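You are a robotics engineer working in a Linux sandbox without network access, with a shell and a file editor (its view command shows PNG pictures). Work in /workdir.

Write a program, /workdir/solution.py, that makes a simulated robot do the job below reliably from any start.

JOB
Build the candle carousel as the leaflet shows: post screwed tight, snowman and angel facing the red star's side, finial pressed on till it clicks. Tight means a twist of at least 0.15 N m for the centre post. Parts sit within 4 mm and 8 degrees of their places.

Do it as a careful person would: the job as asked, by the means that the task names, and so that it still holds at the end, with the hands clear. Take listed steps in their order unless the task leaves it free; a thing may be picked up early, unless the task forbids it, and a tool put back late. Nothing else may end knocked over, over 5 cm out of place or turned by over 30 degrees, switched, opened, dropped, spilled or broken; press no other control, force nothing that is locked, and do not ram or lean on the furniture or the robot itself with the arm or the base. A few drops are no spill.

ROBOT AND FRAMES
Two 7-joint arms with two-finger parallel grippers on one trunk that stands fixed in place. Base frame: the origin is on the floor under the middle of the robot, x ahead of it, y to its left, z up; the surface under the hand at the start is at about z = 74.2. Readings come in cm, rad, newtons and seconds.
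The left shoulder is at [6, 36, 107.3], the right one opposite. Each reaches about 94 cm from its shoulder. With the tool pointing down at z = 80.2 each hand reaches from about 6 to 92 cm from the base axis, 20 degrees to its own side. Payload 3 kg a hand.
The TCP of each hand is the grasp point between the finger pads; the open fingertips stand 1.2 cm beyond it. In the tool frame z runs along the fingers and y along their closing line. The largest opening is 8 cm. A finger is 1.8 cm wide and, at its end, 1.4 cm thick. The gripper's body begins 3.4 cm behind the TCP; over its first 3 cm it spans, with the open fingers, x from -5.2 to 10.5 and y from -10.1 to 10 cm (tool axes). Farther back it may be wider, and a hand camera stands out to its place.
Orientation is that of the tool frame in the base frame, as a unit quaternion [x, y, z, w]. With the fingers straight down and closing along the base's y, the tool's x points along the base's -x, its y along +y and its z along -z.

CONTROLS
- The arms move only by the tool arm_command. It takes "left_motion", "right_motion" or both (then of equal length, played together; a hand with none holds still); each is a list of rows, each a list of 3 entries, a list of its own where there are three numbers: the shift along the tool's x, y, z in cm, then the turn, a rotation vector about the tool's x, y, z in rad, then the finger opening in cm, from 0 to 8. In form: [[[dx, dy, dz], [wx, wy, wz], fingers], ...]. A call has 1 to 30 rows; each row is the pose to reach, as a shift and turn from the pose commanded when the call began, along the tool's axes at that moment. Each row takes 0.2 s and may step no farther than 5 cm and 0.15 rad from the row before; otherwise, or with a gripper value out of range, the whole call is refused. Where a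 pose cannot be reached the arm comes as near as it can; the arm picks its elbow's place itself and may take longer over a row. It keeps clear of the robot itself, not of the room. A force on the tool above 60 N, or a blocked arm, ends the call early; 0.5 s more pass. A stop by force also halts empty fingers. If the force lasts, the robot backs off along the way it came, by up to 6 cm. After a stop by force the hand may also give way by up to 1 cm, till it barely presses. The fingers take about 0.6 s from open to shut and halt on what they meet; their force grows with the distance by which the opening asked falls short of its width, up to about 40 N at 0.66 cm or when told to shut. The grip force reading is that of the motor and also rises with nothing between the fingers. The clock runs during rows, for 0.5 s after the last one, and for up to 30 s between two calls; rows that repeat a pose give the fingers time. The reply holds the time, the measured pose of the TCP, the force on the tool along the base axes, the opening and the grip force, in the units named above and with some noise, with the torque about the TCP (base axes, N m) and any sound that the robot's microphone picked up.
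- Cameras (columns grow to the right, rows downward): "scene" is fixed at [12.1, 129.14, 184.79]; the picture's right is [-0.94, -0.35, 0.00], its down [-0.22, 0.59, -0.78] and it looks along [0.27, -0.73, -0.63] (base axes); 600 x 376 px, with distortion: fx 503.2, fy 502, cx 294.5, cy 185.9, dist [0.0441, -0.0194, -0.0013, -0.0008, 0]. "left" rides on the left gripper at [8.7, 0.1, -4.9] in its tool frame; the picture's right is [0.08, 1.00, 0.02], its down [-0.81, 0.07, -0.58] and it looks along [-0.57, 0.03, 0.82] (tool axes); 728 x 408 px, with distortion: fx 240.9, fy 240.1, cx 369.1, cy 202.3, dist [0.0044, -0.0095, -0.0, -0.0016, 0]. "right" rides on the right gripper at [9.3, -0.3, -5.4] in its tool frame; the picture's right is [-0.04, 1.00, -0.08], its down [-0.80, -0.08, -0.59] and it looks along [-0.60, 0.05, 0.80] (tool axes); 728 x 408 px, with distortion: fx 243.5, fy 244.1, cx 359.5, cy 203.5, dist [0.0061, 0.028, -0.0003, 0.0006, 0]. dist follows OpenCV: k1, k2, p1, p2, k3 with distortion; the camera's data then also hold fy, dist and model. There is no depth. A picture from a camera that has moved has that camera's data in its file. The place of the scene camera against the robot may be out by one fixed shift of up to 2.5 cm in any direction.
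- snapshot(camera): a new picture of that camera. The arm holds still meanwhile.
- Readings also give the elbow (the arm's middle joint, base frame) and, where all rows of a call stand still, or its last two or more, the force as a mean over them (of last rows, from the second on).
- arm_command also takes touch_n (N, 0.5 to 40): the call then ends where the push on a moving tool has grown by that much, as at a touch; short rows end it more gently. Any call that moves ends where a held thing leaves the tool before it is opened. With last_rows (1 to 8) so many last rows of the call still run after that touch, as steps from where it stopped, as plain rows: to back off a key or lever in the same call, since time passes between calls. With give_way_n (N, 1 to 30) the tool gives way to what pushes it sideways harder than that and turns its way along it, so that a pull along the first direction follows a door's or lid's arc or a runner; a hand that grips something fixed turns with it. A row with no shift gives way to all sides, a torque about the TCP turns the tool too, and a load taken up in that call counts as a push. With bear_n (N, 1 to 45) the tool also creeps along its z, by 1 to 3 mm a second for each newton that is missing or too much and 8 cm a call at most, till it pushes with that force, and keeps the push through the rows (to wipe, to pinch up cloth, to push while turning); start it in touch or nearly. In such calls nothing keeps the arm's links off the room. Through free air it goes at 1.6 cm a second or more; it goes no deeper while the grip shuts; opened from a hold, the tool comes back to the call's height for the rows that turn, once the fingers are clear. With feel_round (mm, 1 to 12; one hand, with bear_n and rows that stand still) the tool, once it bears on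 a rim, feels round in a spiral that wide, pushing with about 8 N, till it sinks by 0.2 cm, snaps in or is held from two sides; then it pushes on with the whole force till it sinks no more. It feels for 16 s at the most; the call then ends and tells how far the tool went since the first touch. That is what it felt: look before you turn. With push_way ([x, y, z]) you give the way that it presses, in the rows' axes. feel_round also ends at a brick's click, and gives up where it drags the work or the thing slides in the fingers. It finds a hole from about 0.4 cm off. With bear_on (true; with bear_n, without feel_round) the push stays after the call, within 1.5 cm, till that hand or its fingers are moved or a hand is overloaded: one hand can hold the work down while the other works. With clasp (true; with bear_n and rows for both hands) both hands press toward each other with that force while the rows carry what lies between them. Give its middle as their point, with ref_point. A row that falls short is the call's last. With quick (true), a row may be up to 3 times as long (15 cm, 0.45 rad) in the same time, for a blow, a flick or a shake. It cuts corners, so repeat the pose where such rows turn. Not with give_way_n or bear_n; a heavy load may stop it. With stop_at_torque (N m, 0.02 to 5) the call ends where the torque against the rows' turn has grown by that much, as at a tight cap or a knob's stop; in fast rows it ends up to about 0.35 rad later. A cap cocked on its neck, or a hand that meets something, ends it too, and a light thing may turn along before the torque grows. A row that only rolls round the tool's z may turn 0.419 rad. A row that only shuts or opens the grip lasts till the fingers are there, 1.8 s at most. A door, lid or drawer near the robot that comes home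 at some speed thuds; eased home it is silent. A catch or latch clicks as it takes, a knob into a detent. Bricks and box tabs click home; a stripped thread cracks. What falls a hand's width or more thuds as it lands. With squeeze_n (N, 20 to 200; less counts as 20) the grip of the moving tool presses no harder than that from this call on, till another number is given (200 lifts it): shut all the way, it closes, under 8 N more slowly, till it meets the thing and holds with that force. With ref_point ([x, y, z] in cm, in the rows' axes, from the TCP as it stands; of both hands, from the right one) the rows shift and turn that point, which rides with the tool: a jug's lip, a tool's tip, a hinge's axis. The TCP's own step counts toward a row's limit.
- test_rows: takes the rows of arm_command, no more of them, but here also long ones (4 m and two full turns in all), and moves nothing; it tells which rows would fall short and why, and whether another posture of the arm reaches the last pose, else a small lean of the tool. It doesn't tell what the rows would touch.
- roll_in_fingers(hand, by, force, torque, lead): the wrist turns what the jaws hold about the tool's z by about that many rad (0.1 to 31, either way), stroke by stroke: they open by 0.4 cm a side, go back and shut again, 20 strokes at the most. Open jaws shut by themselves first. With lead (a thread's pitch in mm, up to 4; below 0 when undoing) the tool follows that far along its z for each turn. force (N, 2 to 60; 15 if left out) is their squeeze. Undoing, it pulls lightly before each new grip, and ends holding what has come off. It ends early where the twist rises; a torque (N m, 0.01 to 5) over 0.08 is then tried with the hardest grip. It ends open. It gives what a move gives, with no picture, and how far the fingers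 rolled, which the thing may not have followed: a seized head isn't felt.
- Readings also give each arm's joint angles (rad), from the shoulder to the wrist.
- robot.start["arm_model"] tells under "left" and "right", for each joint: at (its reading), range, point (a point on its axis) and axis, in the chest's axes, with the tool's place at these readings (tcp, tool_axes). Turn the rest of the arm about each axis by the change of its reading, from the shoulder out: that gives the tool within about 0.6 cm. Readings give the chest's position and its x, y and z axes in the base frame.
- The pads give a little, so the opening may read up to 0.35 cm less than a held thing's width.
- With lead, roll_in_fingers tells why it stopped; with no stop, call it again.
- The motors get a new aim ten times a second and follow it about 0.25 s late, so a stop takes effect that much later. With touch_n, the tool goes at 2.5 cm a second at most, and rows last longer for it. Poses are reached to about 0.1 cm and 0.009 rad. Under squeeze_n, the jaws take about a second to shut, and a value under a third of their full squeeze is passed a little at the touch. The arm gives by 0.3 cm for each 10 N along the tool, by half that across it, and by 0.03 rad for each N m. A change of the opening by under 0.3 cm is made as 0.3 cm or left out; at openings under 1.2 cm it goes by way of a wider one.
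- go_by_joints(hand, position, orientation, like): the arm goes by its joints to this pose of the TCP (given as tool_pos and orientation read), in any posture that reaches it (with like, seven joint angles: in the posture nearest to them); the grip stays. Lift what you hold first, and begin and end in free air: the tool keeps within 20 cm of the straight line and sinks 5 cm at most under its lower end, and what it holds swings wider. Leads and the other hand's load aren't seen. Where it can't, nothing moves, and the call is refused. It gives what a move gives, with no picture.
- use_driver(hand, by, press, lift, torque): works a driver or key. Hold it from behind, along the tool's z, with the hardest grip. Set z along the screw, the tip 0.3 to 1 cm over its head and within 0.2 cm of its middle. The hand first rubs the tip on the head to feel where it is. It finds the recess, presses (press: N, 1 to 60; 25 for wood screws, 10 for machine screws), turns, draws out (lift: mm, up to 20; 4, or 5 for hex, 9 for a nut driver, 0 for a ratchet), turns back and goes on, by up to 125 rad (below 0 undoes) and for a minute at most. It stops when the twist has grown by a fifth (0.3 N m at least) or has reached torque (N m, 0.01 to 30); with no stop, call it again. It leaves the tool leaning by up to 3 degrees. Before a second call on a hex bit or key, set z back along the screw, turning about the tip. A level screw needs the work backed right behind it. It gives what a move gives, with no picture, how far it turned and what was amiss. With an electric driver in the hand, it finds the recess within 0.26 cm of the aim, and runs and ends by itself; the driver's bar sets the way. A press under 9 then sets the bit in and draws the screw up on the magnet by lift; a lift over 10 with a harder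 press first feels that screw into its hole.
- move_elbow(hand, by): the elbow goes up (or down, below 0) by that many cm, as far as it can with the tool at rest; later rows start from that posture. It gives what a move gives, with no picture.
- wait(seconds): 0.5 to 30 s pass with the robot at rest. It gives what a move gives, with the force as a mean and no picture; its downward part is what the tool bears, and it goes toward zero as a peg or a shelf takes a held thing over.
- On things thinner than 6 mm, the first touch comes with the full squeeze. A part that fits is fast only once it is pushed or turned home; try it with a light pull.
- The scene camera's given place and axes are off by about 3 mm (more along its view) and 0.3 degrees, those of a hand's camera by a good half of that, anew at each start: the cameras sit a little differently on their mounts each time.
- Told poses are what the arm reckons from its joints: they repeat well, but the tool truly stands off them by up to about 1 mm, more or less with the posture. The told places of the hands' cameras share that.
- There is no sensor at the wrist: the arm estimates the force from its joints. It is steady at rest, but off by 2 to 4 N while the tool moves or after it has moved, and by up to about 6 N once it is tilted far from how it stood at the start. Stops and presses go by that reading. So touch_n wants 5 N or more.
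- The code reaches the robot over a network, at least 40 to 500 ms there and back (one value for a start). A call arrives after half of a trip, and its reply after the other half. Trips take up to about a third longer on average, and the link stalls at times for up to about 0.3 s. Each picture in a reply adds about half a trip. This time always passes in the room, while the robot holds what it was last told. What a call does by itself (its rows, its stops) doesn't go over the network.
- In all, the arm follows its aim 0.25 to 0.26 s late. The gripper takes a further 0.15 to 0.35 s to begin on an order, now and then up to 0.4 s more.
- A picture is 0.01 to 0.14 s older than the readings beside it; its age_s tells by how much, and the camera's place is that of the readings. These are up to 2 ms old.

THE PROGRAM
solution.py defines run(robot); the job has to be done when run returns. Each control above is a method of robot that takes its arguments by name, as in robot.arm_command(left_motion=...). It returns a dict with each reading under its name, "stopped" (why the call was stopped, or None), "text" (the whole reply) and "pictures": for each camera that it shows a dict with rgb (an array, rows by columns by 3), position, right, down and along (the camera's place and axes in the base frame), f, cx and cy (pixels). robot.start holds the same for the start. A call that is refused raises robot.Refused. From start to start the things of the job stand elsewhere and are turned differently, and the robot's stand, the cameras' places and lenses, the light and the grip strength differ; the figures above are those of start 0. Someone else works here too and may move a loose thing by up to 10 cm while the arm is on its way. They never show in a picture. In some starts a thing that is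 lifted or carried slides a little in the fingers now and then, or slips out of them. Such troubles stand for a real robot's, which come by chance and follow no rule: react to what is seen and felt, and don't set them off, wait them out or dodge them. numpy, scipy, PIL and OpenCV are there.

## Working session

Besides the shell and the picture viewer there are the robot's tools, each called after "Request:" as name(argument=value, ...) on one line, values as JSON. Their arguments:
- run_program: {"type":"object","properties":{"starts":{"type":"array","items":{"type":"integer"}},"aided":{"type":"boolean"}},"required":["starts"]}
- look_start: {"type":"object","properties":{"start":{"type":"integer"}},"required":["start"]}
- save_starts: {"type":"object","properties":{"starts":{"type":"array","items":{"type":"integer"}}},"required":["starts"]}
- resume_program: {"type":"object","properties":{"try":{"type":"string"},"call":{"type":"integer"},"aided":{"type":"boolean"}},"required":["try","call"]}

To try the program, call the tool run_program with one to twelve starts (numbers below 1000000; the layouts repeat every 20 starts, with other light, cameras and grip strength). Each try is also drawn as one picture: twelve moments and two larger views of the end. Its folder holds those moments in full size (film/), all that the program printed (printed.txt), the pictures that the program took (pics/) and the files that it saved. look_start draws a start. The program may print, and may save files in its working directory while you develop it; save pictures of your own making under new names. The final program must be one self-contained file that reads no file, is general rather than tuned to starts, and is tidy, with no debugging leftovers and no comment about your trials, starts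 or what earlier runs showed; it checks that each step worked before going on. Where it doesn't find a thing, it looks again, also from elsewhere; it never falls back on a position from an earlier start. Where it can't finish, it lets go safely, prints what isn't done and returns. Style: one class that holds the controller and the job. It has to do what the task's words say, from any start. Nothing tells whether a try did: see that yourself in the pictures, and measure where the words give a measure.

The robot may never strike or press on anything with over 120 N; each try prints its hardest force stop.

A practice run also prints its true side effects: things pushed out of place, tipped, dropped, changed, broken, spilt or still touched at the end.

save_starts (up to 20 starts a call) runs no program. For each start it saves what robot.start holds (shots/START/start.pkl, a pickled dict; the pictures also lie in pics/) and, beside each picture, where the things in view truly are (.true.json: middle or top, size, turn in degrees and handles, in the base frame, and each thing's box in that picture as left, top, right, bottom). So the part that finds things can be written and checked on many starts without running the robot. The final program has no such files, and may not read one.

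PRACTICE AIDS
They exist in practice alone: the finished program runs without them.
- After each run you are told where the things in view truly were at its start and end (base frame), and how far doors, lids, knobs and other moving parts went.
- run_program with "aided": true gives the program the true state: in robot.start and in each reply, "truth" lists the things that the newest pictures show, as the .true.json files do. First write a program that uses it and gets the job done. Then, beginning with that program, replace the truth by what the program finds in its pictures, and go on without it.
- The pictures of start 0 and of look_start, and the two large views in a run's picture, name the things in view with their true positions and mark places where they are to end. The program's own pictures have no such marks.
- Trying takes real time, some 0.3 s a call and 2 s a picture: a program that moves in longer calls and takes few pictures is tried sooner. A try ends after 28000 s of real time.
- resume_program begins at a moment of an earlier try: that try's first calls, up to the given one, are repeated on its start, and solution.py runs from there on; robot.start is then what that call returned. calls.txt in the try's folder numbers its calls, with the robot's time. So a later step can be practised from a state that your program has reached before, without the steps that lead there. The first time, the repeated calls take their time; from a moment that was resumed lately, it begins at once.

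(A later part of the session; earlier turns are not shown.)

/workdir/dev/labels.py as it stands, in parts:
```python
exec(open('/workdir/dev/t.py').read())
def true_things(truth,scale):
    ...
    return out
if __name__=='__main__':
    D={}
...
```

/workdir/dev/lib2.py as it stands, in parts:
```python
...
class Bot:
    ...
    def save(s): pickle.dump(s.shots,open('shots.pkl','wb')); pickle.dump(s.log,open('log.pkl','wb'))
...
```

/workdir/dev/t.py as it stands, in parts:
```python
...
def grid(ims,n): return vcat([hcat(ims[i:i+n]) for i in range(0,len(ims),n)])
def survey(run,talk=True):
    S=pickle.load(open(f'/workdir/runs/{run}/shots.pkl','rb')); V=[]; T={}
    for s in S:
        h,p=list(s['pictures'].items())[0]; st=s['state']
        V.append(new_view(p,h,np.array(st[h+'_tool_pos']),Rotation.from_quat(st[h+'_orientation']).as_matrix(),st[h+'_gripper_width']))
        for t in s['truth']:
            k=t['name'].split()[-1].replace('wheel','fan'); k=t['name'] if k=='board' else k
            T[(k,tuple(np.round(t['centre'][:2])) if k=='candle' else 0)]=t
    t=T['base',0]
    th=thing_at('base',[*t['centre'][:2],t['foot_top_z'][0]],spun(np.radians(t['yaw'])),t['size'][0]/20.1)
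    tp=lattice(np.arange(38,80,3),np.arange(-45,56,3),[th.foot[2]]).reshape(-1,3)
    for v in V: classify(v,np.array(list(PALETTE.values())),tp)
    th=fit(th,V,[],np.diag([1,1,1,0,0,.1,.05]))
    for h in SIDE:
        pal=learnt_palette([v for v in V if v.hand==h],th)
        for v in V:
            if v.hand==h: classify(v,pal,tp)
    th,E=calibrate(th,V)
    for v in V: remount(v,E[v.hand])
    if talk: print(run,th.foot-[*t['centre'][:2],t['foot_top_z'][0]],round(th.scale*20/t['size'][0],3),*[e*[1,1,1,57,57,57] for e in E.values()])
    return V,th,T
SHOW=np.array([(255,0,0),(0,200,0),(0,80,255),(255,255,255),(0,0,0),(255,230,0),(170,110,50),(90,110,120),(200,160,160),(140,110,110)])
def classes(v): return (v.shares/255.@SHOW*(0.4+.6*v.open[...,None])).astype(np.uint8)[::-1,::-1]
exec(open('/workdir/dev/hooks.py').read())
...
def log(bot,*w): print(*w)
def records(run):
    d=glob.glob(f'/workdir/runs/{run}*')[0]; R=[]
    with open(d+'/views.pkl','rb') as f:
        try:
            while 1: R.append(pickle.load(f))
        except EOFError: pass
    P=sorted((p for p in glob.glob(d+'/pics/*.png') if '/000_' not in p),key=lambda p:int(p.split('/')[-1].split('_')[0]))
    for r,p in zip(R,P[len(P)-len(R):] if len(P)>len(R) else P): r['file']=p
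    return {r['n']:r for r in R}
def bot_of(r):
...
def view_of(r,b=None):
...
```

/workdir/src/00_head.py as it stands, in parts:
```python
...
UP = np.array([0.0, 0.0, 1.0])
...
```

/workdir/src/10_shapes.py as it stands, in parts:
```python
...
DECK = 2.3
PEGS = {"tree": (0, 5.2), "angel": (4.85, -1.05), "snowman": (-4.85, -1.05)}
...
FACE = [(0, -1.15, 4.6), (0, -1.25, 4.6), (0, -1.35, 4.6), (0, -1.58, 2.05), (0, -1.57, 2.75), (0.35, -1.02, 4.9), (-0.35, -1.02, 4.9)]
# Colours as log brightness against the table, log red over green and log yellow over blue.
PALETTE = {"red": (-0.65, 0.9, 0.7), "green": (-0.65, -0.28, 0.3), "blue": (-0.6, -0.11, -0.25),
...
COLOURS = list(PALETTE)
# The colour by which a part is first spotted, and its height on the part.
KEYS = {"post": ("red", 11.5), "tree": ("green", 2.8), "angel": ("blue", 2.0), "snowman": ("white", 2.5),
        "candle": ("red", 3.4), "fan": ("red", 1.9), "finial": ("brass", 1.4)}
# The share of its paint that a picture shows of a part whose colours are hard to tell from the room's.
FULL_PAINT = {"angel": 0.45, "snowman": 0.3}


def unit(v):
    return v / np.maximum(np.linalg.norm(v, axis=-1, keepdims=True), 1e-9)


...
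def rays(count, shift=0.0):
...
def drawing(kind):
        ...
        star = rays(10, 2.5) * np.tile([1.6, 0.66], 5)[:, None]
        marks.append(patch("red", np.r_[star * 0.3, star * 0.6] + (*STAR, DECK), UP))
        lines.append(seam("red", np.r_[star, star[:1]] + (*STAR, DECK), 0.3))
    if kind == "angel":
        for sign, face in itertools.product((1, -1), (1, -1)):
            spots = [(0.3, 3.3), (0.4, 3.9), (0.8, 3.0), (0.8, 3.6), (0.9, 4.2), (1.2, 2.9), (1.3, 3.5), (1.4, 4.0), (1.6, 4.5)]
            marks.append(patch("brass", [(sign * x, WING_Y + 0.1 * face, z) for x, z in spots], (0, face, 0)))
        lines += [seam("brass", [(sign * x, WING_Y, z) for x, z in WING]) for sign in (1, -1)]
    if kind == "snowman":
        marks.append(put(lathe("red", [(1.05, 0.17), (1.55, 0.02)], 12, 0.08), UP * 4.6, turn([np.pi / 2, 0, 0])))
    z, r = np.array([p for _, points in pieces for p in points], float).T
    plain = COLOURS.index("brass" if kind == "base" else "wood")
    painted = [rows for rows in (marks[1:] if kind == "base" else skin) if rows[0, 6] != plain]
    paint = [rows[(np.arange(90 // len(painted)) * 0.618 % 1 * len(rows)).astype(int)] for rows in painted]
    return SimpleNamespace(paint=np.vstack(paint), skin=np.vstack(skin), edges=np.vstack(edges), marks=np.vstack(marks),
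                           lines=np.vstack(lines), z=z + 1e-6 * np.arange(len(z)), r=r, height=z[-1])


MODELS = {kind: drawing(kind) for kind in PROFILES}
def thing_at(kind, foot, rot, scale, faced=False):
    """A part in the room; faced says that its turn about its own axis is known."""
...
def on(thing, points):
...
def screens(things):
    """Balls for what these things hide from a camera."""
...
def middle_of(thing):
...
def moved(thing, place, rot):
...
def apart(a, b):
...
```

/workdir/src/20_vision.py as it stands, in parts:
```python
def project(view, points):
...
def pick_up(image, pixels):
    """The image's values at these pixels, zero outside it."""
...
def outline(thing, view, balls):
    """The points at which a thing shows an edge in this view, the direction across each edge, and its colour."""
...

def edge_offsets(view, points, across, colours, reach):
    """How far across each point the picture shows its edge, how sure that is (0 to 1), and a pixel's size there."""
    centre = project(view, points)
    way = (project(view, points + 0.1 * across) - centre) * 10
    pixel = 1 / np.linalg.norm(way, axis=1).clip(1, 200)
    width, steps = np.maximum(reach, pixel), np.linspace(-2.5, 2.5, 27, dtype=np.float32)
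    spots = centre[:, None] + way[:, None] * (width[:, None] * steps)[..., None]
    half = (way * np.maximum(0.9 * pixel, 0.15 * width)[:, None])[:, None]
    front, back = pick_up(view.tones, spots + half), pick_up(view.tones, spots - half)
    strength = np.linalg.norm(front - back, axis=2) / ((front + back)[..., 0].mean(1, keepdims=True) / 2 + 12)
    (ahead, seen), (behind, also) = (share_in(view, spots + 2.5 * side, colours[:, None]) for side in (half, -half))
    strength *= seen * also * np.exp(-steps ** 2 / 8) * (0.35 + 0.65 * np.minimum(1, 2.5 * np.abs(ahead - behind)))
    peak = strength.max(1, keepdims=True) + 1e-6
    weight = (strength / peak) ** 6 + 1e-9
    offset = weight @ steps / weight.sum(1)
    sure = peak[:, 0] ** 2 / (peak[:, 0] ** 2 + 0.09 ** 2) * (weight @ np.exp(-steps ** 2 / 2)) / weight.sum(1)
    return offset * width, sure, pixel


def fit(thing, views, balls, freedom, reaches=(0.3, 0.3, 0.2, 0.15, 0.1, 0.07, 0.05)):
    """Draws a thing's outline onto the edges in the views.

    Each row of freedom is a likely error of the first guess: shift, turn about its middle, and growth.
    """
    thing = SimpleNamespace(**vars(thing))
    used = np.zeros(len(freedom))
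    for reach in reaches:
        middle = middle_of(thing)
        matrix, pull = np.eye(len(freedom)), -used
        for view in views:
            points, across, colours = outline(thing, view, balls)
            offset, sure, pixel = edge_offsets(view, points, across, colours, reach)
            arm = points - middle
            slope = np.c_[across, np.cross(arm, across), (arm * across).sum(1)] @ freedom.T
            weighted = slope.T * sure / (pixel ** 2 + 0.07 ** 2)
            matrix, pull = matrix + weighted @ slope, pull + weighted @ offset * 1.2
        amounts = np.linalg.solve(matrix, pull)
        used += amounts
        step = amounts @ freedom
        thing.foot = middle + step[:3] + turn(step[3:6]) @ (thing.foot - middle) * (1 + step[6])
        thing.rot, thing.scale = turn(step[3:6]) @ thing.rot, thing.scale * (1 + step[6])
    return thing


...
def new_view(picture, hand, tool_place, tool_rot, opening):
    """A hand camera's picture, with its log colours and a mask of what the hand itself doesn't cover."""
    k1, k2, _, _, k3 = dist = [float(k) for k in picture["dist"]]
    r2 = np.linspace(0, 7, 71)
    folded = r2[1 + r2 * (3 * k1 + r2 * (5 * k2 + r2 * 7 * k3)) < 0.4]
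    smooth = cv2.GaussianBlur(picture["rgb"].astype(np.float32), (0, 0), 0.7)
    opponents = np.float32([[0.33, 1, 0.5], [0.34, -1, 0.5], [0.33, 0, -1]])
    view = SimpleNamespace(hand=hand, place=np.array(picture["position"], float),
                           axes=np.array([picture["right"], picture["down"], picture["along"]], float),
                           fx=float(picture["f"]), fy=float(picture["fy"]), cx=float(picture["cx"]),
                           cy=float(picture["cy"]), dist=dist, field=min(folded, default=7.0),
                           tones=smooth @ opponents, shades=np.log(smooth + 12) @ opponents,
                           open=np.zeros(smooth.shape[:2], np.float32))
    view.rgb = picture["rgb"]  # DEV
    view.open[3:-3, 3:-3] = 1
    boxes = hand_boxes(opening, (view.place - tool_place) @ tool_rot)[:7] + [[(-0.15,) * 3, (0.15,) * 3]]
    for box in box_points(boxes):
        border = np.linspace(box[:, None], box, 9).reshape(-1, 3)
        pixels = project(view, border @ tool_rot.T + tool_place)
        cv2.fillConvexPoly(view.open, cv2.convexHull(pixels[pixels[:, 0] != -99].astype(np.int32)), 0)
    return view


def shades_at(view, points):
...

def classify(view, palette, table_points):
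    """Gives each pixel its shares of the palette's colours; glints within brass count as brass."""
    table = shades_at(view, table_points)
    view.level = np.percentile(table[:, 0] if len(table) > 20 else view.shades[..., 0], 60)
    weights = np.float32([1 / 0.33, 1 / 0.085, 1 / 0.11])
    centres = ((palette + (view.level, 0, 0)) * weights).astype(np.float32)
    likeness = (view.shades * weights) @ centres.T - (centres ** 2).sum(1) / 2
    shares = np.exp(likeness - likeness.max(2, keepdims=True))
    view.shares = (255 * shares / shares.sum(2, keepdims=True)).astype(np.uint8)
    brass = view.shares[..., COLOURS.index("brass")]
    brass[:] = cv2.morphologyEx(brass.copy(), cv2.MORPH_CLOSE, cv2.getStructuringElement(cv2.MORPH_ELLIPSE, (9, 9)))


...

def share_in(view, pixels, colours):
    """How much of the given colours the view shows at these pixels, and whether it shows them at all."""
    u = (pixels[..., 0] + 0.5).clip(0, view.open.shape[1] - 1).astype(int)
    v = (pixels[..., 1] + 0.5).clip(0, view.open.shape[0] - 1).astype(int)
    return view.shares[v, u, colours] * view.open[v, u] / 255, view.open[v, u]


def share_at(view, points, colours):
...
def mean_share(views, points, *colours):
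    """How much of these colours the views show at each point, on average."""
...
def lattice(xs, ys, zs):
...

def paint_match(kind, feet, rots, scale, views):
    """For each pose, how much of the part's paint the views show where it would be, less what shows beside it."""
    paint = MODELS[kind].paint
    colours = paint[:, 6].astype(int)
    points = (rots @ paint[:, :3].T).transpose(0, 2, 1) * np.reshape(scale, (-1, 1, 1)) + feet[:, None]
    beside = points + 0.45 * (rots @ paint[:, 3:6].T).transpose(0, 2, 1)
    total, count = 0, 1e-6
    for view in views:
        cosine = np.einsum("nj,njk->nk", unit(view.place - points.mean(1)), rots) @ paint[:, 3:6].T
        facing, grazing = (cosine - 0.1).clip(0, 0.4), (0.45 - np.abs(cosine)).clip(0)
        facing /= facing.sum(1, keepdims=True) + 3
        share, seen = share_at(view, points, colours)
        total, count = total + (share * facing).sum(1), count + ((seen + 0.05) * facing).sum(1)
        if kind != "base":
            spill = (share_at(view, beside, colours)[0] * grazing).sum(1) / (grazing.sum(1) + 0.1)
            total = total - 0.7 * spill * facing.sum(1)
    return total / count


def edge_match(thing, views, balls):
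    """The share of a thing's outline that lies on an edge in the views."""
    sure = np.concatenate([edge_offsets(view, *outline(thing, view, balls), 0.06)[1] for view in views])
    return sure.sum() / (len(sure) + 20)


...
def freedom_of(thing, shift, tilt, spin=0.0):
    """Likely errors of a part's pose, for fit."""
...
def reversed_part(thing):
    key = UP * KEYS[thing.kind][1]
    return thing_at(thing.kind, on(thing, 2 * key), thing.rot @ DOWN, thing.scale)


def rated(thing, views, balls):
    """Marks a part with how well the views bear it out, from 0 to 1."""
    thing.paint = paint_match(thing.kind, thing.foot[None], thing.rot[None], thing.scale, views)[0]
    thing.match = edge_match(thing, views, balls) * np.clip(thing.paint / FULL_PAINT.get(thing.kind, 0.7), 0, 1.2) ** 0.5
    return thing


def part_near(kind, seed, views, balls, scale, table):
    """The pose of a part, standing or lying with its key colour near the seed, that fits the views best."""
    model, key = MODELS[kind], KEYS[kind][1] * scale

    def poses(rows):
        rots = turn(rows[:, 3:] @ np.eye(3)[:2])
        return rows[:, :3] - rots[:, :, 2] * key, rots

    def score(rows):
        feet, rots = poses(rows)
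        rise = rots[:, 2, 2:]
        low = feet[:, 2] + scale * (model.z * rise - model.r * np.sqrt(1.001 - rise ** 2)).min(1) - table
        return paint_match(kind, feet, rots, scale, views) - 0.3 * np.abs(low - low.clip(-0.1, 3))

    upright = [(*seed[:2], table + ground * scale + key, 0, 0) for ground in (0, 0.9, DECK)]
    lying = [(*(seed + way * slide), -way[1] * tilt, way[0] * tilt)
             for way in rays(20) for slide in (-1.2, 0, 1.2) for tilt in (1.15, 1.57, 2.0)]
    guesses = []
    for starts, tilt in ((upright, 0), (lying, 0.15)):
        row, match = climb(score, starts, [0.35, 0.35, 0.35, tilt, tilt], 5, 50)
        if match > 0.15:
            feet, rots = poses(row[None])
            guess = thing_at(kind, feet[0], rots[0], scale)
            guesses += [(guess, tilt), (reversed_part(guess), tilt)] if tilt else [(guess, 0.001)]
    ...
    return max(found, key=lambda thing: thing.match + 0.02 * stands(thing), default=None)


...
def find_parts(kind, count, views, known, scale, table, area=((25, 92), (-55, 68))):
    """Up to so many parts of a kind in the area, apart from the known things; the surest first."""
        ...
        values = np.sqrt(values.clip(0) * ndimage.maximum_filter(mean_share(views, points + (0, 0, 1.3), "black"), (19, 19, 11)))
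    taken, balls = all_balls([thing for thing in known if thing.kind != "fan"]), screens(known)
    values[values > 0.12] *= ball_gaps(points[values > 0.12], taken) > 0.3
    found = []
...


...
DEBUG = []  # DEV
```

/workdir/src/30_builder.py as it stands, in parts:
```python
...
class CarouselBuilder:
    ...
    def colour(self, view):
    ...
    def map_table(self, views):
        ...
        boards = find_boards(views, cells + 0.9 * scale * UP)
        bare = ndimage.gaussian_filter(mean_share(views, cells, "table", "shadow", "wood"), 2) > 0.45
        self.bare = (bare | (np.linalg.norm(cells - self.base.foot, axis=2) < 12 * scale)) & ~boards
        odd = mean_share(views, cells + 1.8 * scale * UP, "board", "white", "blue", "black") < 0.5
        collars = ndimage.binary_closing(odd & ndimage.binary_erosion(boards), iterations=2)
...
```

View /tmp/a.png

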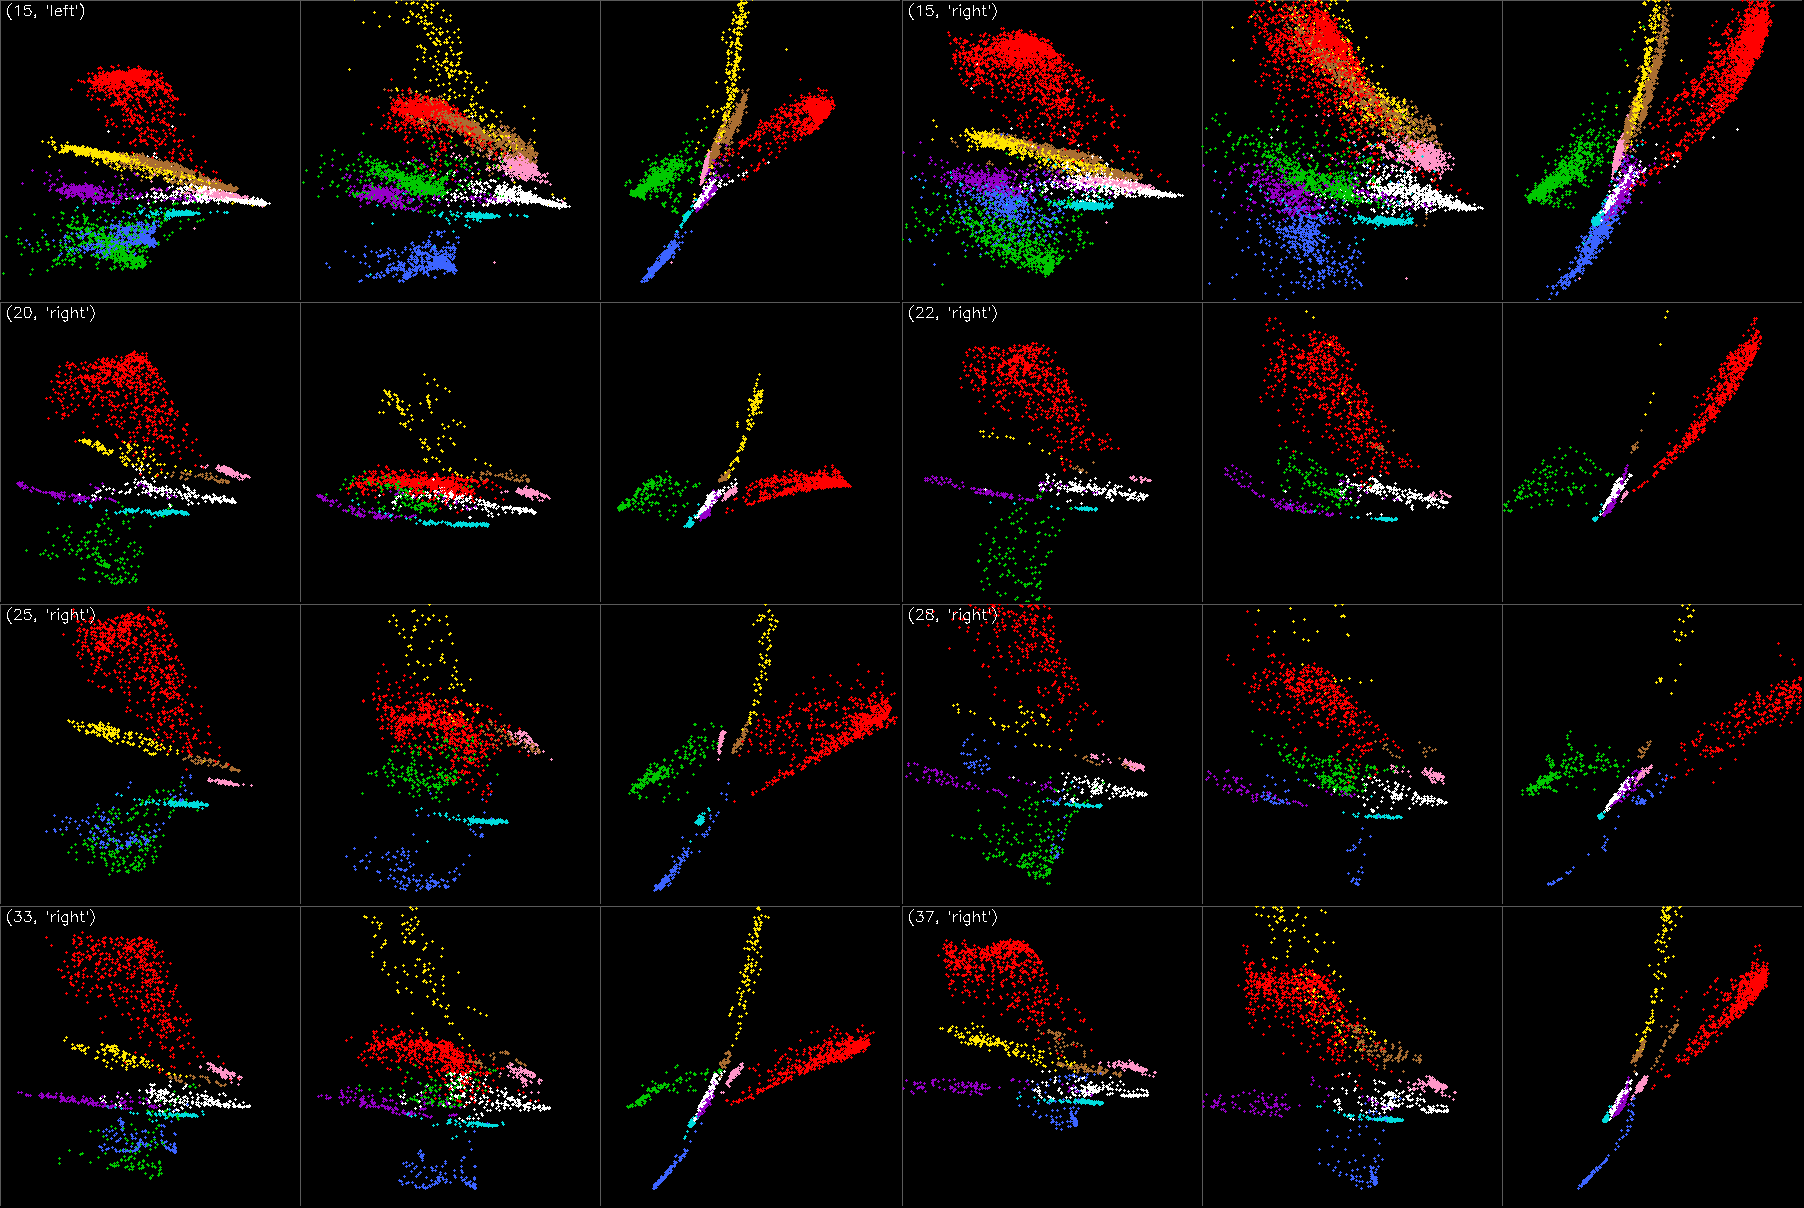

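```bash
cd /workdir && cp -r src /tmp/src_old && python - <<'E'
s=open('src/10_shapes.py').read()
old=s[s.index("# Colours as log"):s.index("# The colour by which")]
s=s.replace(old,'''COLOURS = ["red", "green", "blue", "white", "black", "brass", "wood", "board"]
# First guesses for board, deck and table: log brightness against the table, log red over green, log yellow over blue.
PALETTE = np.array([(-0.5, 0.04, 0.09), (-0.1, 0.3, 0.62), (0, 0.26, 0.46)])
''')
old=s[s.index("# The share of its paint"):s.index("\n\ndef unit(")]
s=s.replace(old,'')
s=s.replace('"snowman": ("white", 2.5)','"snowman": ("black", 5.9)')
open('src/10_shapes.py','w').write(s)

s=open('src/20_vision.py').read()
old=s[s.index("def classify("):s.index("def share_in(")]
s=s.replace(old,'''def ramp(values, none, full):
    return ((values - none) / (full - none)).clip(0, 1)


def classify(view, palette, table_points):
    """Gives each pixel its likeness to each colour. Shade, lit by the table, is warmer; glints in brass count as brass."""
    table = shades_at(view, table_points)
    view.level = np.percentile(table[:, 0] if len(table) > 20 else view.shades[..., 0], 60)
    board, (_, deck, table) = palette[0], (palette - palette[0]).astype(np.float32)
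    light, redness, yellowness = np.moveaxis(view.shades - np.float32(board + (view.level, 0, 0)), 2, 0)
    warm = yellowness / deck[2]
    tan = (redness * table[1] + yellowness * table[2]) / (table[1:] @ table[1:])
    tinge = redness - deck[1] * np.minimum(warm, 0.6 + 0.4 * warm)
    cast = (table[1] - deck[1] * table[2] / deck[2]) * tan.clip(0, 1.3)
    red, green = ramp(tinge - cast.clip(0), 0.1, 0.32), ramp(cast.clip(None, 0) - tinge, 0.05, 0.2)
    plain = 1 - red - green
    brass = plain * ramp(warm + 0.7 * (light - deck[0]).clip(-1.2, 0), 1.1, 1.6)
    brass = cv2.morphologyEx(brass, cv2.MORPH_CLOSE, cv2.getStructuringElement(cv2.MORPH_ELLIPSE, (9, 9)))
    shares = [red, green, plain * ramp(warm + 0.6 * light.clip(-0.8, 0), 0, -0.7),
              plain * ramp(tan, 1, 0.6) * ramp(light + tan, 0.1, 0.5), plain * ramp(light, -0.3, -0.9) * ramp(warm, 1.5, 0.9),
              brass, plain * ramp(tan, 0.4, 0.8) * (1 - brass), plain * ramp(np.abs(tan), 0.45, 0.2) * ramp(light, 0.5, 0.25)]
    view.shares = (255 * np.stack(shares, 2)).astype(np.uint8)


def learnt_palette(views, base):
    """The palette as one camera shows it, from the base and the table and boards round it."""
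    def shades(points):
        return np.vstack([shades_at(view, points) - (view.level, 0, 0) for view in views])

    white = np.median(shades(on(base, rays(12) + (*PEGS["snowman"], DECK))), 0)
    deck = np.median(shades(on(base, np.r_[rays(20) * 2.6, rays(30) * 9.3] + DECK * UP)), 0)
    table = np.median(shades(base.foot + lattice(range(-30, -14, 2), range(-40, 40, 2), [0]).reshape(-1, 3)), 0)
    beside = shades(base.foot + lattice(range(-14, 8), range(-36, 36), [0.9]).reshape(-1, 3))
    board = white - (0.75, 0.05, 0.09)
    return np.array([np.median(np.r_[[board], beside[(np.abs(beside - board) < (0.4, 0.1, 0.13)).all(1)]], 0), deck, table])


''')
s=s.replace("shades=np.log(smooth + 12) @ opponents","shades=np.log(smooth + 7) @ opponents")
old=s[s.index("def edge_offsets("):s.index("def fit(")]
s=s.replace(old,'''def edge_offsets(view, points, across, colours, reach):
    """How far across each point the picture shows its edge, how sure that is (0 to 1), and a pixel's size there."""
    def contrast(step):
        return np.linalg.norm(pick_up(view.tones, spots + step) - pick_up(view.tones, spots - step), axis=2)

    centre = project(view, points)
    way = (project(view, points + 0.1 * across) - centre) * 10
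    along = (project(view, points + 0.1 * np.cross(across, unit(points - view.place))) - centre) * 10
    pixel = 1 / np.linalg.norm(way, axis=1).clip(1, 200)
    width, steps = np.maximum(reach, pixel), np.linspace(-2.5, 2.5, 27, dtype=np.float32)
    spots = centre[:, None] + way[:, None] * (width[:, None] * steps)[..., None]
    span = np.maximum(pixel, 0.15 * width).clip(0.05)[:, None, None]
    half = way[:, None] * span
    strength = (contrast(half) - contrast(along[:, None] * span)).clip(0) / (pick_up(view.tones, spots)[..., 0].mean(1)[:, None] + 20)
    (ahead, seen), (back, also) = (share_in(view, spots + 2.5 * side, colours[:, None]) for side in (half, -half))
    strength *= seen * also * np.exp(-steps ** 2 / 8) * (0.4 + 0.6 * np.minimum(1, 3 * np.abs(ahead - back)))
    peak = strength.max(1, keepdims=True) + 1e-6
    weight = (strength / peak) ** 6 + 1e-9
    offset = weight @ steps / weight.sum(1)
    sure = peak[:, 0] ** 2 / (peak[:, 0] ** 2 + 0.05 ** 2) * (weight @ np.exp(-steps ** 2 / 2)) / weight.sum(1)
    return offset * width, sure, pixel


''')
old=s[s.index("def paint_match("):s.index("def edge_match(")]
s=s.replace(old,'''def paint_match(kind, feet, rots, scale, views, contour=0.0):
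    """For each pose, how much of the part's paint the views show where it would be, less what shows beside it.

    With contour, any change of shade across its contour counts too, by that weight.
    """
    paint = MODELS[kind].paint
    colours = paint[:, 6].astype(int)
    points = (rots @ paint[:, :3].T).transpose(0, 2, 1) * np.reshape(scale, (-1, 1, 1)) + feet[:, None]
    normals = (rots @ paint[:, 3:6].T).transpose(0, 2, 1)
    total, count = 0, 1e-6
    for view in views:
        cosine = np.einsum("nj,njk->nk", unit(view.place - points.mean(1)), rots) @ paint[:, 3:6].T
        facing, grazing = (cosine - 0.1).clip(0, 0.4), (0.45 - np.abs(cosine)).clip(0)
        facing /= facing.sum(1, keepdims=True) + 3
        share, seen = share_at(view, points, colours)
        total, count = total + (share * facing).sum(1), count + ((seen + 0.05) * facing).sum(1)
        if kind != "base":
            outer = project(view, points + 0.4 * normals)
            rim = -0.8 * share_in(view, outer, colours)[0]
            if contour:
                change = pick_up(view.shades, outer) - pick_up(view.shades, project(view, points - 0.25 * normals))
                rim += contour * seen * np.minimum(1, np.abs(change) @ np.float32([1, 2, 1.5]))
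            total = total + (rim * grazing).sum(1) / (grazing.sum(1) + 0.1) * facing.sum(1)
    return total / count


''')
s=s.replace("*outline(thing, view, balls), 0.06)","*outline(thing, view, balls), 0.1)")
s=s.replace("np.clip(thing.paint / FULL_PAINT.get(thing.kind, 0.7), 0, 1.2) ** 0.5","np.clip(thing.paint / FULL_PAINT.get(thing.kind, 0.55), 0, 1) ** 0.7")
s=s.replace("return paint_match(kind, feet, rots, scale, views) - 0.3","return paint_match(kind, feet, rots, scale, views, 0.4) - 0.3").replace("if match > 0.15:","if match > 0.25:")
old=s[s.index('    if kind == "snowman":\n        values'):s.index("    taken, balls =")]
s=s.replace(old,'''    if kind == "snowman":
        values *= ramp(ndimage.maximum_filter(mean_share(views, points, "white"), (13, 13, 11)), 0, 0.4)
''')
s=s.replace("    key = UP * KEYS[thing.kind][1]\n    return thing_at(thing.kind, on(thing, 2 * key)","    key = UP * KEYS[thing.kind][1]\n    return thing_at(thing.kind, on(thing, 2 * key)")
open('src/20_vision.py','w').write(s)
s=open('src/10_shapes.py').read()
s=s.replace('''"finial": ("brass", 1.4)}
''','''"finial": ("brass", 1.4)}
# How much of its paint a good picture shows of a part whose colours are hard to tell from the room's.
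FULL_PAINT = {"angel": 0.3, "snowman": 0.25}
''')
open('src/10_shapes.py','w').write(s)
s=open('src/30_builder.py').read()
s=s.replace("np.array(list(PALETTE.values()))","PALETTE").replace('"table", "shadow", "wood"), 2)','"wood"), 2)').replace('mean_share(views, cells + 1.8 * scale * UP, "board", "white", "blue", "black") < 0.5','mean_share(views, cells + 1.8 * scale * UP, "wood", "brass", "red") > 0.45')
open('src/30_builder.py','w').write(s)
s=open('dev/t.py').read()
s=s.replace("np.array(list(PALETTE.values()))","PALETTE").replace(",(200,160,160),(140,110,110)])","])").replace("(v.shares/255.@SHOW*","((v.shares/255.@(SHOW-60)+60).clip(0,255)*")
s=s.replace("    if st:\n","    if len(b.palettes['left'])>3: b.palettes={h:p[[7,6,8]]*[1,1.04,1.05] for h,p in b.palettes.items()}\n    if st:\n")
open('dev/t.py','w').write(s)
E
sed -n 22,36p src/10_shapes.py
cat > /tmp/b.py <<'E'
exec(open('/workdir/dev/t.py').read())
R=records('017'); ims=[]
for n in (248,455,494,508):
    v=view_of(R[n]); ims+=[v.rgb[::-1,::-1],classes(v)]
for st in (20,22,25,37):
    V,b,T=survey(f'011_start{st}'); v=V[1]; ims+=[v.rgb[::-1,::-1],classes(v)]
save('/tmp/a.png',grid([cv2.resize(i,None,fx=.66,fy=.66,interpolation=cv2.INTER_AREA) for i in ims],4))
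E
python /tmp/b.py
```

```text
PEG_TOP, STUD_TOP, CUP_TOP, BOSS_TOP = 3.5, 3.9, 3.8, 2.75
CUPS = [(5.75, 5.75), (-5.75, 5.75), (-5.75, -5.75), (5.75, -5.75)]
STAR = (0, -7.0)
WING = [(0, 4.1), (1.9, 4.9), (1.4, 2.6), (0.6, 2.6)]
WING_Y = 1.0
FACE = [(0, -1.15, 4.6), (0, -1.25, 4.6), (0, -1.35, 4.6), (0, -1.58, 2.05), (0, -1.57, 2.75), (0.35, -1.02, 4.9), (-0.35, -1.02, 4.9)]
COLOURS = ["red", "green", "blue", "white", "black", "brass", "wood", "board"]
# First guesses for board, deck and table: log brightness against the table, log red over green, log yellow over blue.
PALETTE = np.array([(-0.5, 0.04, 0.09), (-0.1, 0.3, 0.62), (0, 0.26, 0.46)])
# The colour by which a part is first spotted, and its height on the part.
KEYS = {"post": ("red", 11.5), "tree": ("green", 2.8), "angel": ("blue", 2.0), "snowman": ("black", 5.9),
        "candle": ("red", 3.4), "fan": ("red", 1.9), "finial": ("brass", 1.4)}
# How much of its paint a good picture shows of a part whose colours are hard to tell from the room's.
FULL_PAINT = {"angel": 0.3, "snowman": 0.25}

011_start20 [-0.1   0.01  0.12] 0.995 [ 0.04 -0.02  0.09 -0.05  0.02  0.03] [-0.02 -0.01 -0.15 -0.   -0.02 -0.11]
011_start22 [ 0.01  0.02 -0.03] 1.001 [-0.01  0.07  0.04 -0.13  0.08 -0.12] [ 0.04  0.02  0.11 -0.03  0.05 -0.12]
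011_start25 [-0.03 -0.   -0.01] 0.995 [ 0.03  0.08 -0.08 -0.07  0.1  -0.13] [ 0.09 -0.06  0.1   0.03  0.18 -0.16]
011_start37 [-0.07 -0.05  0.15] 0.995 [ 0.12  0.12  0.28 -0.06  0.12  0.05] [-0.02  0.09  0.13 -0.12 -0.01 -0.07]
```

View /tmp/a.png

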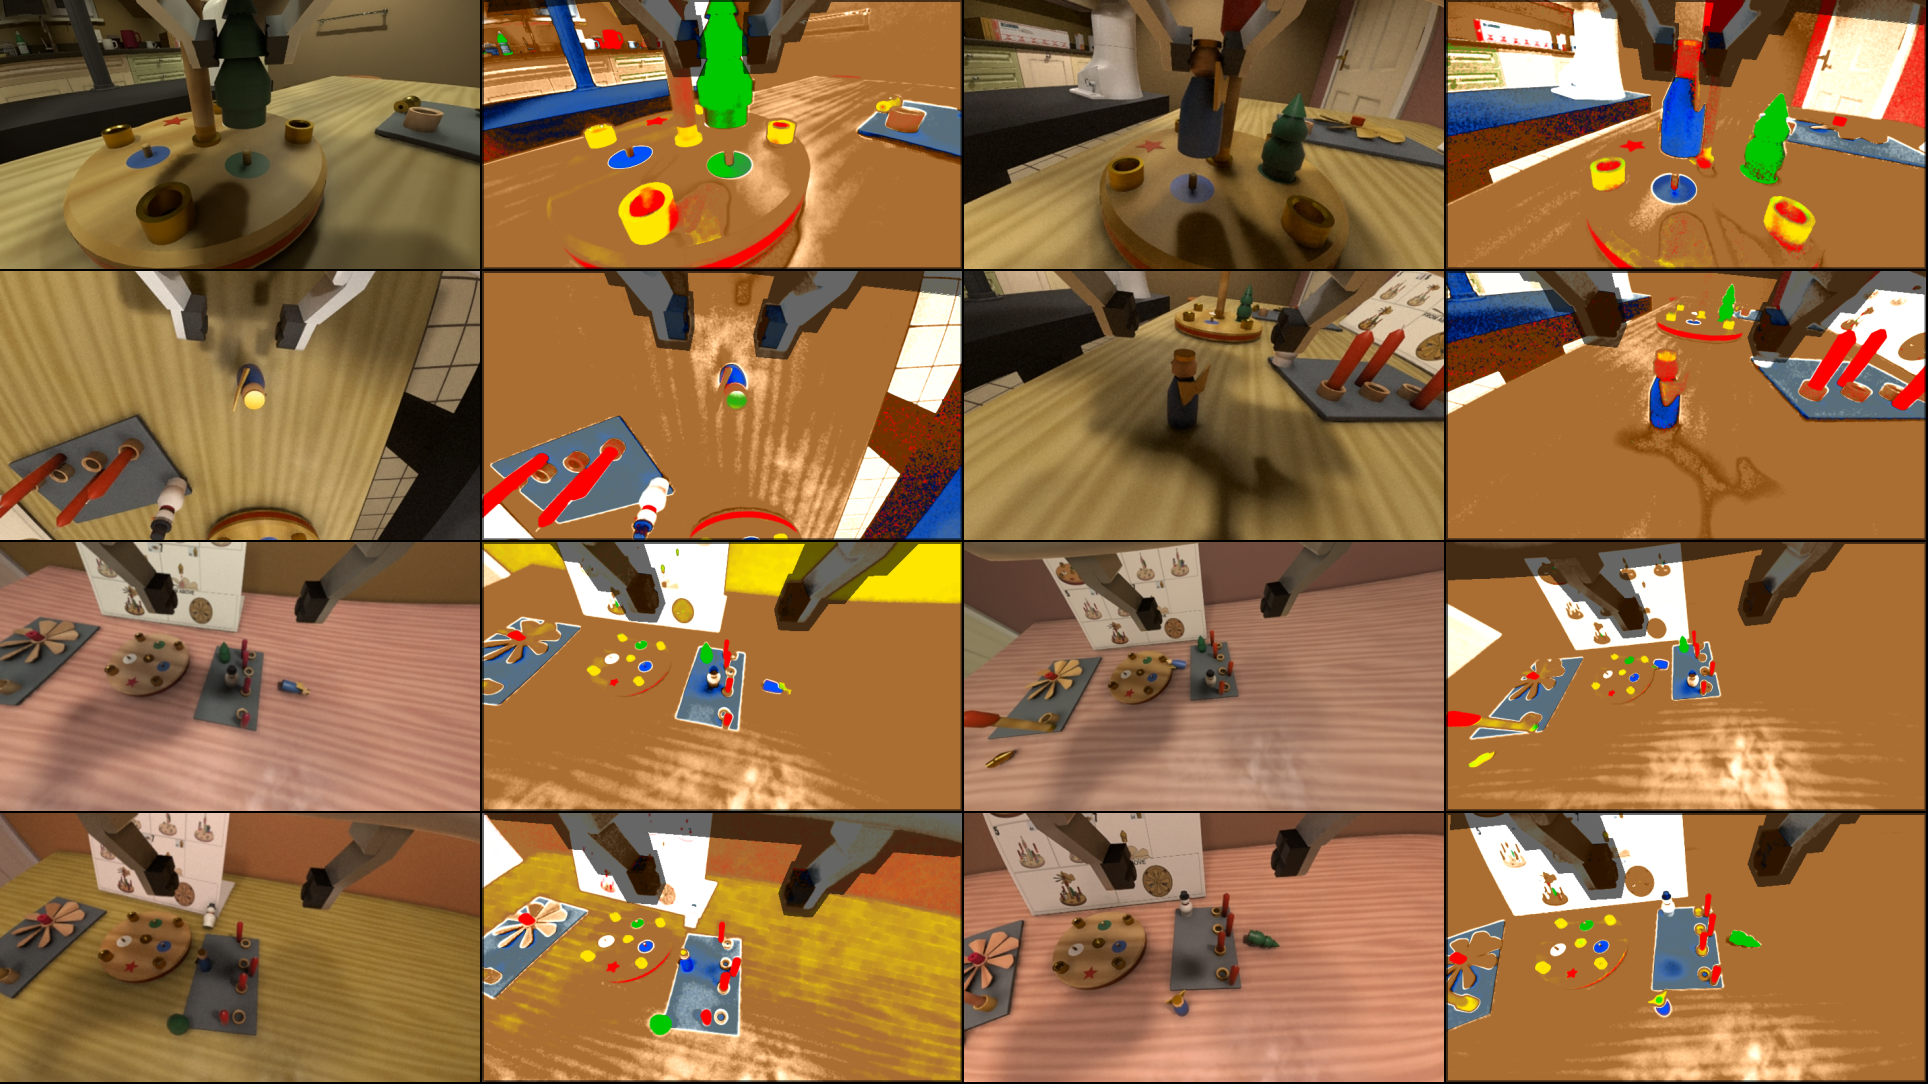

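```bash
cd /workdir && python - <<'E'
s=open('src/20_vision.py').read()
s=s.replace("ramp(warm + 0.7 * (light - deck[0]).clip(-1.2, 0), 1.1, 1.6)","ramp(yellowness / max(deck[2], 1.2 * table[2]) + 0.7 * (light - deck[0]).clip(-1.2, 0), 1.1, 1.6)")
open('src/20_vision.py','w').write(s)
s=open('src/30_builder.py').read()
s=s.replace('mean_share(views, cells, "wood"), 2) > 0.45','mean_share(views, cells, "wood", "white", "brass") - mean_share(views, cells, "black"), 2) > 0.45')
open('src/30_builder.py','w').write(s)
E
cat > dev/tsurvey.py <<'E'
exec(open('/workdir/dev/t.py').read())
for st in (20,22,25,28,33,37):
    V,b,T=survey(f'011_start{st}',False)
    known=[b]; o='%d base m%.2f p%.2f'%(st,rated(b,V,[]).match,b.paint)
    for k in KEYS:
        F=find_parts(k,4 if k=='candle' else 1,V,known,b.scale,b.foot[2]); known+=F
        o+=('\n    ' if k in('snowman','fan') else ' ')+k
        for f in F:
            t=min((t for (n,_),t in T.items() if n==k),key=lambda t:np.linalg.norm(t['centre']-middle_of(f)))
            o+=' [e%.2f t%d/%d m%.2f p%.2f]'%(np.linalg.norm(t['centre']-middle_of(f)),np.degrees(np.arccos(f.rot[2,2].clip(-1,1))),t['tilt'],f.match,f.paint)
        o+=' x%.2f'%max([0]+[f.match for f in DEBUG if f and all(apart(f,g)>2 for g in F)])
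    print(o)
E
cat > dev/tclose.py <<'E'
exec(open('/workdir/dev/labels.py').read().split("if __name__")[0])
import re
for run in sys.argv[1:]:
  R=records(run); ns=sorted(R)
  for l in open(glob.glob(f'/workdir/runs/{run}*')[0]+'/log.txt'):
    m=re.match(r' *(\d+) +\d+ +(inspect3|pregrasp d\S+|believed) (\w+)',l)
    if not m: continue
    n=int(m[1]); r=R[n]; b=bot_of(r); k=m[3]; sc=(b.base or b.held).scale
    V=[view_of(R[i],b) for i in ns[ns.index(n)-(2 if m[2]=='inspect3' else 0):ns.index(n)+1]]
    TT=true_things(r['truth'],sc); t=[t for t in TT if t.kind==k]
    if not t: continue
    t=min(t,key=lambda t:np.linalg.norm(t.foot-r['pose'][0])); O=[o for o in TT if o is not t]; balls=screens(O); t.faced=k=='base'
    f=rated(fit(t,V,balls,freedom_of(t,.2,.001)),V,balls); o='%d %s %s m%.2f p%.2f e%.2f'%(n,m[2][:8],k,f.match,f.paint,apart(f,t))
    if m[2]=='inspect3':
        F=find_parts(k,1,V,O,sc,b.table,t.foot[:2,None]+(-15,15))
        o+=' | search '+''.join('m%.2f e%.2f'%(f.match,apart(f,t)) for f in F)+' x%.2f'%max([0]+[f.match for f in DEBUG if f and apart(f,t)>2])
    for bb in TT:
        if bb.kind=='base' and k!='base':
            balls=screens(TT); f=rated(fit(bb,V,balls,np.diag([.5,.5,0,0,0,.05,0])),V,balls); g=rated(fit(moved(bb,[2,1.5,0],np.eye(3)),V,balls,np.diag([.5,.5,0,0,0,.05,0])),V,balls)
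            o+=' | base n%d d%.0f m%.2f p%.2f e%.2f off: m%.2f e%.1f'%(len(outline(bb,V[-1],balls)[0]),np.linalg.norm(bb.foot-V[-1].place),f.match,f.paint,apart(f,bb),g.match,apart(g,bb))
    print(o)
E
python dev/tsurvey.py > /tmp/o1 & python dev/tclose.py 017 | head -48; wait; cat /tmp/o1
```

```text
45 pregrasp base m0.57 p0.89 e0.30
49 believed base m0.55 p0.89 e0.26
68 inspect3 post m0.66 p0.68 e0.21 | search m0.66 e0.21 x0.24 | base n0 d27 m0.58 p0.83 e0.02 off: m0.03 e2.4
71 pregrasp post m0.63 p0.58 e0.30 | base n98 d34 m0.00 p0.00 e0.31 off: m0.00 e2.0
75 believed post m0.66 p0.75 e0.18 | base n66 d29 m0.00 p0.00 e0.33 off: m0.00 e2.1
79 believed post m0.70 p0.57 e0.20 | base n486 d30 m0.53 p0.77 e0.03 off: m0.02 e2.6
93 inspect3 post m0.71 p0.67 e0.21 | search m0.70 e0.21 x0.10 | base n565 d31 m0.55 p0.75 e0.17 off: m0.02 e2.5
97 pregrasp post m0.55 p0.41 e0.17 | base n288 d28 m0.50 p0.69 e0.14 off: m0.00 e3.1
114 inspect3 post m0.70 p0.57 e0.20 | search m0.70 e0.20 x0.05 | base n472 d33 m0.57 p0.85 e0.09 off: m0.03 e2.3
119 pregrasp post m0.40 p0.26 e0.18 | base n291 d28 m0.49 p0.69 e0.08 off: m0.00 e3.1
136 inspect3 post m0.69 p0.56 e0.17 | search m0.69 e0.17 x0.02 | base n474 d33 m0.57 p0.85 e0.12 off: m0.03 e2.3
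141 pregrasp post m0.43 p0.28 e0.14 | base n290 d28 m0.51 p0.71 e0.12 off: m0.00 e3.1
158 inspect3 post m0.68 p0.58 e0.24 | search m0.69 e0.24 x0.02 | base n487 d33 m0.56 p0.85 e0.15 off: m0.03 e2.3
163 pregrasp post m0.48 p0.33 e0.18 | base n290 d28 m0.51 p0.72 e0.13 off: m0.00 e3.1
187 inspect3 post m0.67 p0.68 e0.23 | search m0.67 e0.23 x0.06 | base n485 d33 m0.55 p0.90 e0.14 off: m0.04 e2.2
190 pregrasp post m0.71 p0.55 e0.25 | base n492 d32 m0.52 p0.74 e0.08 off: m0.02 e2.5
206 inspect3 post m0.70 p0.67 e0.22 | search m0.70 e0.22 x0.14 | base n566 d31 m0.55 p0.89 e0.12 off: m0.03 e2.4
210 pregrasp post m0.48 p0.32 e0.15 | base n333 d28 m0.53 p0.72 e0.11 off: m0.01 e2.5
227 inspect3 post m0.70 p0.55 e0.23 | search m0.71 e0.24 x0.06 | base n518 d33 m0.55 p0.85 e0.13 off: m0.02 e2.5
235 inspect3 tree m0.56 p0.66 e0.16 | search m0.57 e0.16 x0.00 | base n180 d35 m0.46 p0.70 e0.10 off: m0.11 e1.8
238 pregrasp tree m0.68 p0.86 e0.21 | base n0 d29 m0.00 p0.00 e0.00 off: m0.00 e2.5
242 believed tree m0.63 p0.78 e0.27 | base n0 d28 m0.00 p0.00 e0.00 off: m0.00 e2.5
248 believed tree m0.58 p0.74 e0.28 | base n446 d18 m0.52 p0.58 e0.19 off: m0.03 e2.3
252 believed tree m0.58 p0.78 e0.30 | base n444 d18 m0.52 p0.58 e0.18 off: m0.02 e2.4
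256 believed tree m0.58 p0.72 e0.26 | base n442 d18 m0.52 p0.58 e0.17 off: m0.02 e2.4
280 inspect3 tree m0.66 p0.66 e0.07 | search m0.67 e0.07 x0.00 | base n57 d22 m0.51 p0.73 e0.19 off: m0.05 e2.5
283 pregrasp tree m0.56 p0.73 e0.21 | base n568 d32 m0.52 p0.74 e0.07 off: m0.04 e2.5
287 believed tree m0.16 p0.53 e0.29 | base n508 d26 m0.52 p0.76 e0.08 off: m0.03 e2.5
292 believed tree m0.25 p0.69 e0.31 | base n276 d21 m0.51 p0.91 e0.07 off: m0.01 e2.9
309 inspect3 tree m0.54 p0.69 e0.17 | search m0.55 e0.17 x0.00 | base n528 d23 m0.52 p0.79 e0.16 off: m0.03 e2.6
346 inspect3 tree m0.56 p0.75 e0.18 | search m0.57 e0.18 x0.00 | base n311 d22 m0.47 p0.74 e0.06 off: m0.02 e2.4
384 inspect3 tree m0.54 p0.70 e0.15 | search m0.55 e0.15 x0.00 | base n537 d23 m0.52 p0.80 e0.16 off: m0.03 e2.6
421 inspect3 tree m0.56 p0.73 e0.18 | search m0.56 e0.17 x0.07 | base n330 d19 m0.47 p0.76 e0.06 off: m0.02 e2.5
437 inspect3 angel m0.64 p0.48 e0.13 | search m0.64 e0.13 x0.00 | base n338 d39 m0.39 p0.49 e0.50 off: m0.02 e2.6
446 pregrasp angel m0.55 p0.41 e0.16 | base n0 d17 m0.00 p0.00 e0.00 off: m0.00 e2.5
450 believed angel m0.59 p0.41 e0.29 | base n0 d17 m0.00 p0.00 e0.00 off: m0.00 e2.5
455 believed angel m0.61 p0.37 e0.33 | base n352 d19 m0.34 p0.48 e0.21 off: m0.06 e2.1
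459 believed angel m0.64 p0.41 e0.30 | base n341 d19 m0.34 p0.49 e0.20 off: m0.04 e2.3
463 believed angel m0.64 p0.38 e0.29 | base n342 d19 m0.32 p0.47 e0.19 off: m0.05 e2.3
489 inspect3 angel m0.69 p0.51 e0.09 | search m0.69 e0.09 x0.25 | base n0 d26 m0.33 p0.37 e0.68 off: m0.04 e2.5
494 pregrasp angel m0.47 p0.22 e0.24 | base n207 d42 m0.13 p0.09 e0.34 off: m0.00 e1.9
512 inspect3 angel m0.70 p0.53 e0.11 | search m0.67 e0.11 x0.00 | base n0 d26 m0.21 p0.19 e0.68 off: m0.03 e2.6
594 inspect3 angel m0.70 p0.44 e0.09 | search m0.69 e0.09 x0.00 | base n269 d41 m0.31 p0.30 e0.82 off: m0.03 e2.8
598 pregrasp angel m0.67 p0.46 e0.27 | base n432 d46 m0.38 p0.39 e0.88 off: m0.04 e2.7
602 believed angel m0.65 p0.30 e0.29 | base n300 d43 m0.00 p0.00 e0.77 off: m0.00 e2.9
608 believed angel m0.64 p0.34 e0.24 | base n402 d19 m0.39 p0.57 e0.07 off: m0.08 e2.2
612 believed angel m0.63 p0.31 e0.23 | base n393 d19 m0.41 p0.54 e0.05 off: m0.08 e2.3
616 believed angel m0.63 p0.33 e0.28 | base n405 d19 m0.40 p0.55 e0.04 off: m0.08 e2.2
20 base m0.52 p0.80 post [e0.13 t0/0 m0.65 p0.62] x0.11 tree [e0.08 t0/0 m0.58 p0.72] x0.29 angel x0.39
    snowman [e0.12 t0/0 m0.51 p0.28] x0.22 candle [e0.13 t0/0 m0.72 p0.56] [e0.07 t0/0 m0.66 p0.57] [e0.10 t0/0 m0.65 p0.60] [e0.02 t0/0 m0.65 p0.57] x0.24
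    fan [e0.18 t0/0 m0.48 p0.66] x0.22 finial x0.51
22 base m0.56 p0.79 post [e0.08 t0/0 m0.56 p0.47] x0.13 tree [e0.09 t0/0 m0.55 p0.71] x0.24 angel [e0.65 t87/68 m0.45 p0.42] x0.31
    snowman x0.17 candle [e0.15 t0/0 m0.69 p0.57] [e0.09 t0/0 m0.65 p0.49] [e0.25 t0/0 m0.64 p0.50] [e0.14 t0/0 m0.63 p0.51] x0.31
    fan [e0.16 t0/0 m0.49 p0.59] x0.24 finial x0.56
25 base m0.57 p0.85 post [e0.08 t0/0 m0.62 p0.52] x0.16 tree [e0.07 t0/0 m0.59 p0.71] x0.22 angel [e0.16 t0/0 m0.66 p0.32] x0.34
    snowman x0.14 candle [e0.07 t0/0 m0.74 p0.71] [e0.08 t0/0 m0.73 p0.77] [e0.09 t0/0 m0.68 p0.79] [e0.61 t0/0 m0.65 p0.72] x0.24
    fan x0.39 finial x0.51
28 base m0.57 p0.85 post [e0.23 t0/0 m0.64 p0.61] x0.20 tree [e0.07 t0/0 m0.59 p0.74] x0.27 angel [e0.10 t0/0 m0.47 p0.21] x0.19
    snowman [e0.13 t0/0 m0.58 p0.32] x0.20 candle [e0.02 t0/0 m0.76 p0.76] [e0.08 t0/0 m0.74 p0.71] [e0.77 t0/0 m0.69 p0.75] [e0.15 t0/0 m0.66 p0.71] x0.38
    fan [e1.30 t0/0 m0.40 p0.76] x0.32 finial [e0.10 t77/85 m0.49 p0.45] x0.51
33 base m0.56 p0.86 post [e0.03 t0/0 m0.71 p0.65] x0.12 tree [e0.16 t0/0 m0.55 p0.64] x0.31 angel [e0.23 t0/0 m0.67 p0.40] x0.19
    snowman [e0.24 t0/0 m0.56 p0.25] x0.16 candle [e0.28 t0/0 m0.75 p0.73] [e0.19 t0/0 m0.74 p0.75] [e0.28 t0/0 m0.73 p0.79] [e0.27 t0/0 m0.72 p0.73] x0.24
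    fan [e0.16 t0/0 m0.53 p0.74] x0.27 finial [e0.06 t84/85 m0.47 p0.39] x0.50
37 base m0.55 p0.81 post [e0.20 t0/0 m0.59 p0.52] x0.16 tree [e0.13 t97/99 m0.59 p0.72] x0.22 angel [e0.12 t0/0 m0.67 p0.40] x0.24
    snowman [e0.05 t0/0 m0.56 p0.34] x0.27 candle [e0.12 t0/0 m0.74 p0.62] [e0.13 t0/0 m0.74 p0.61] [e0.10 t0/0 m0.72 p0.60] [e0.11 t0/0 m0.66 p0.60] x0.28
    fan [e0.49 t0/0 m0.43 p0.89] x0.26 finial [e0.18 t120/125 m0.60 p0.67] x0.51
```

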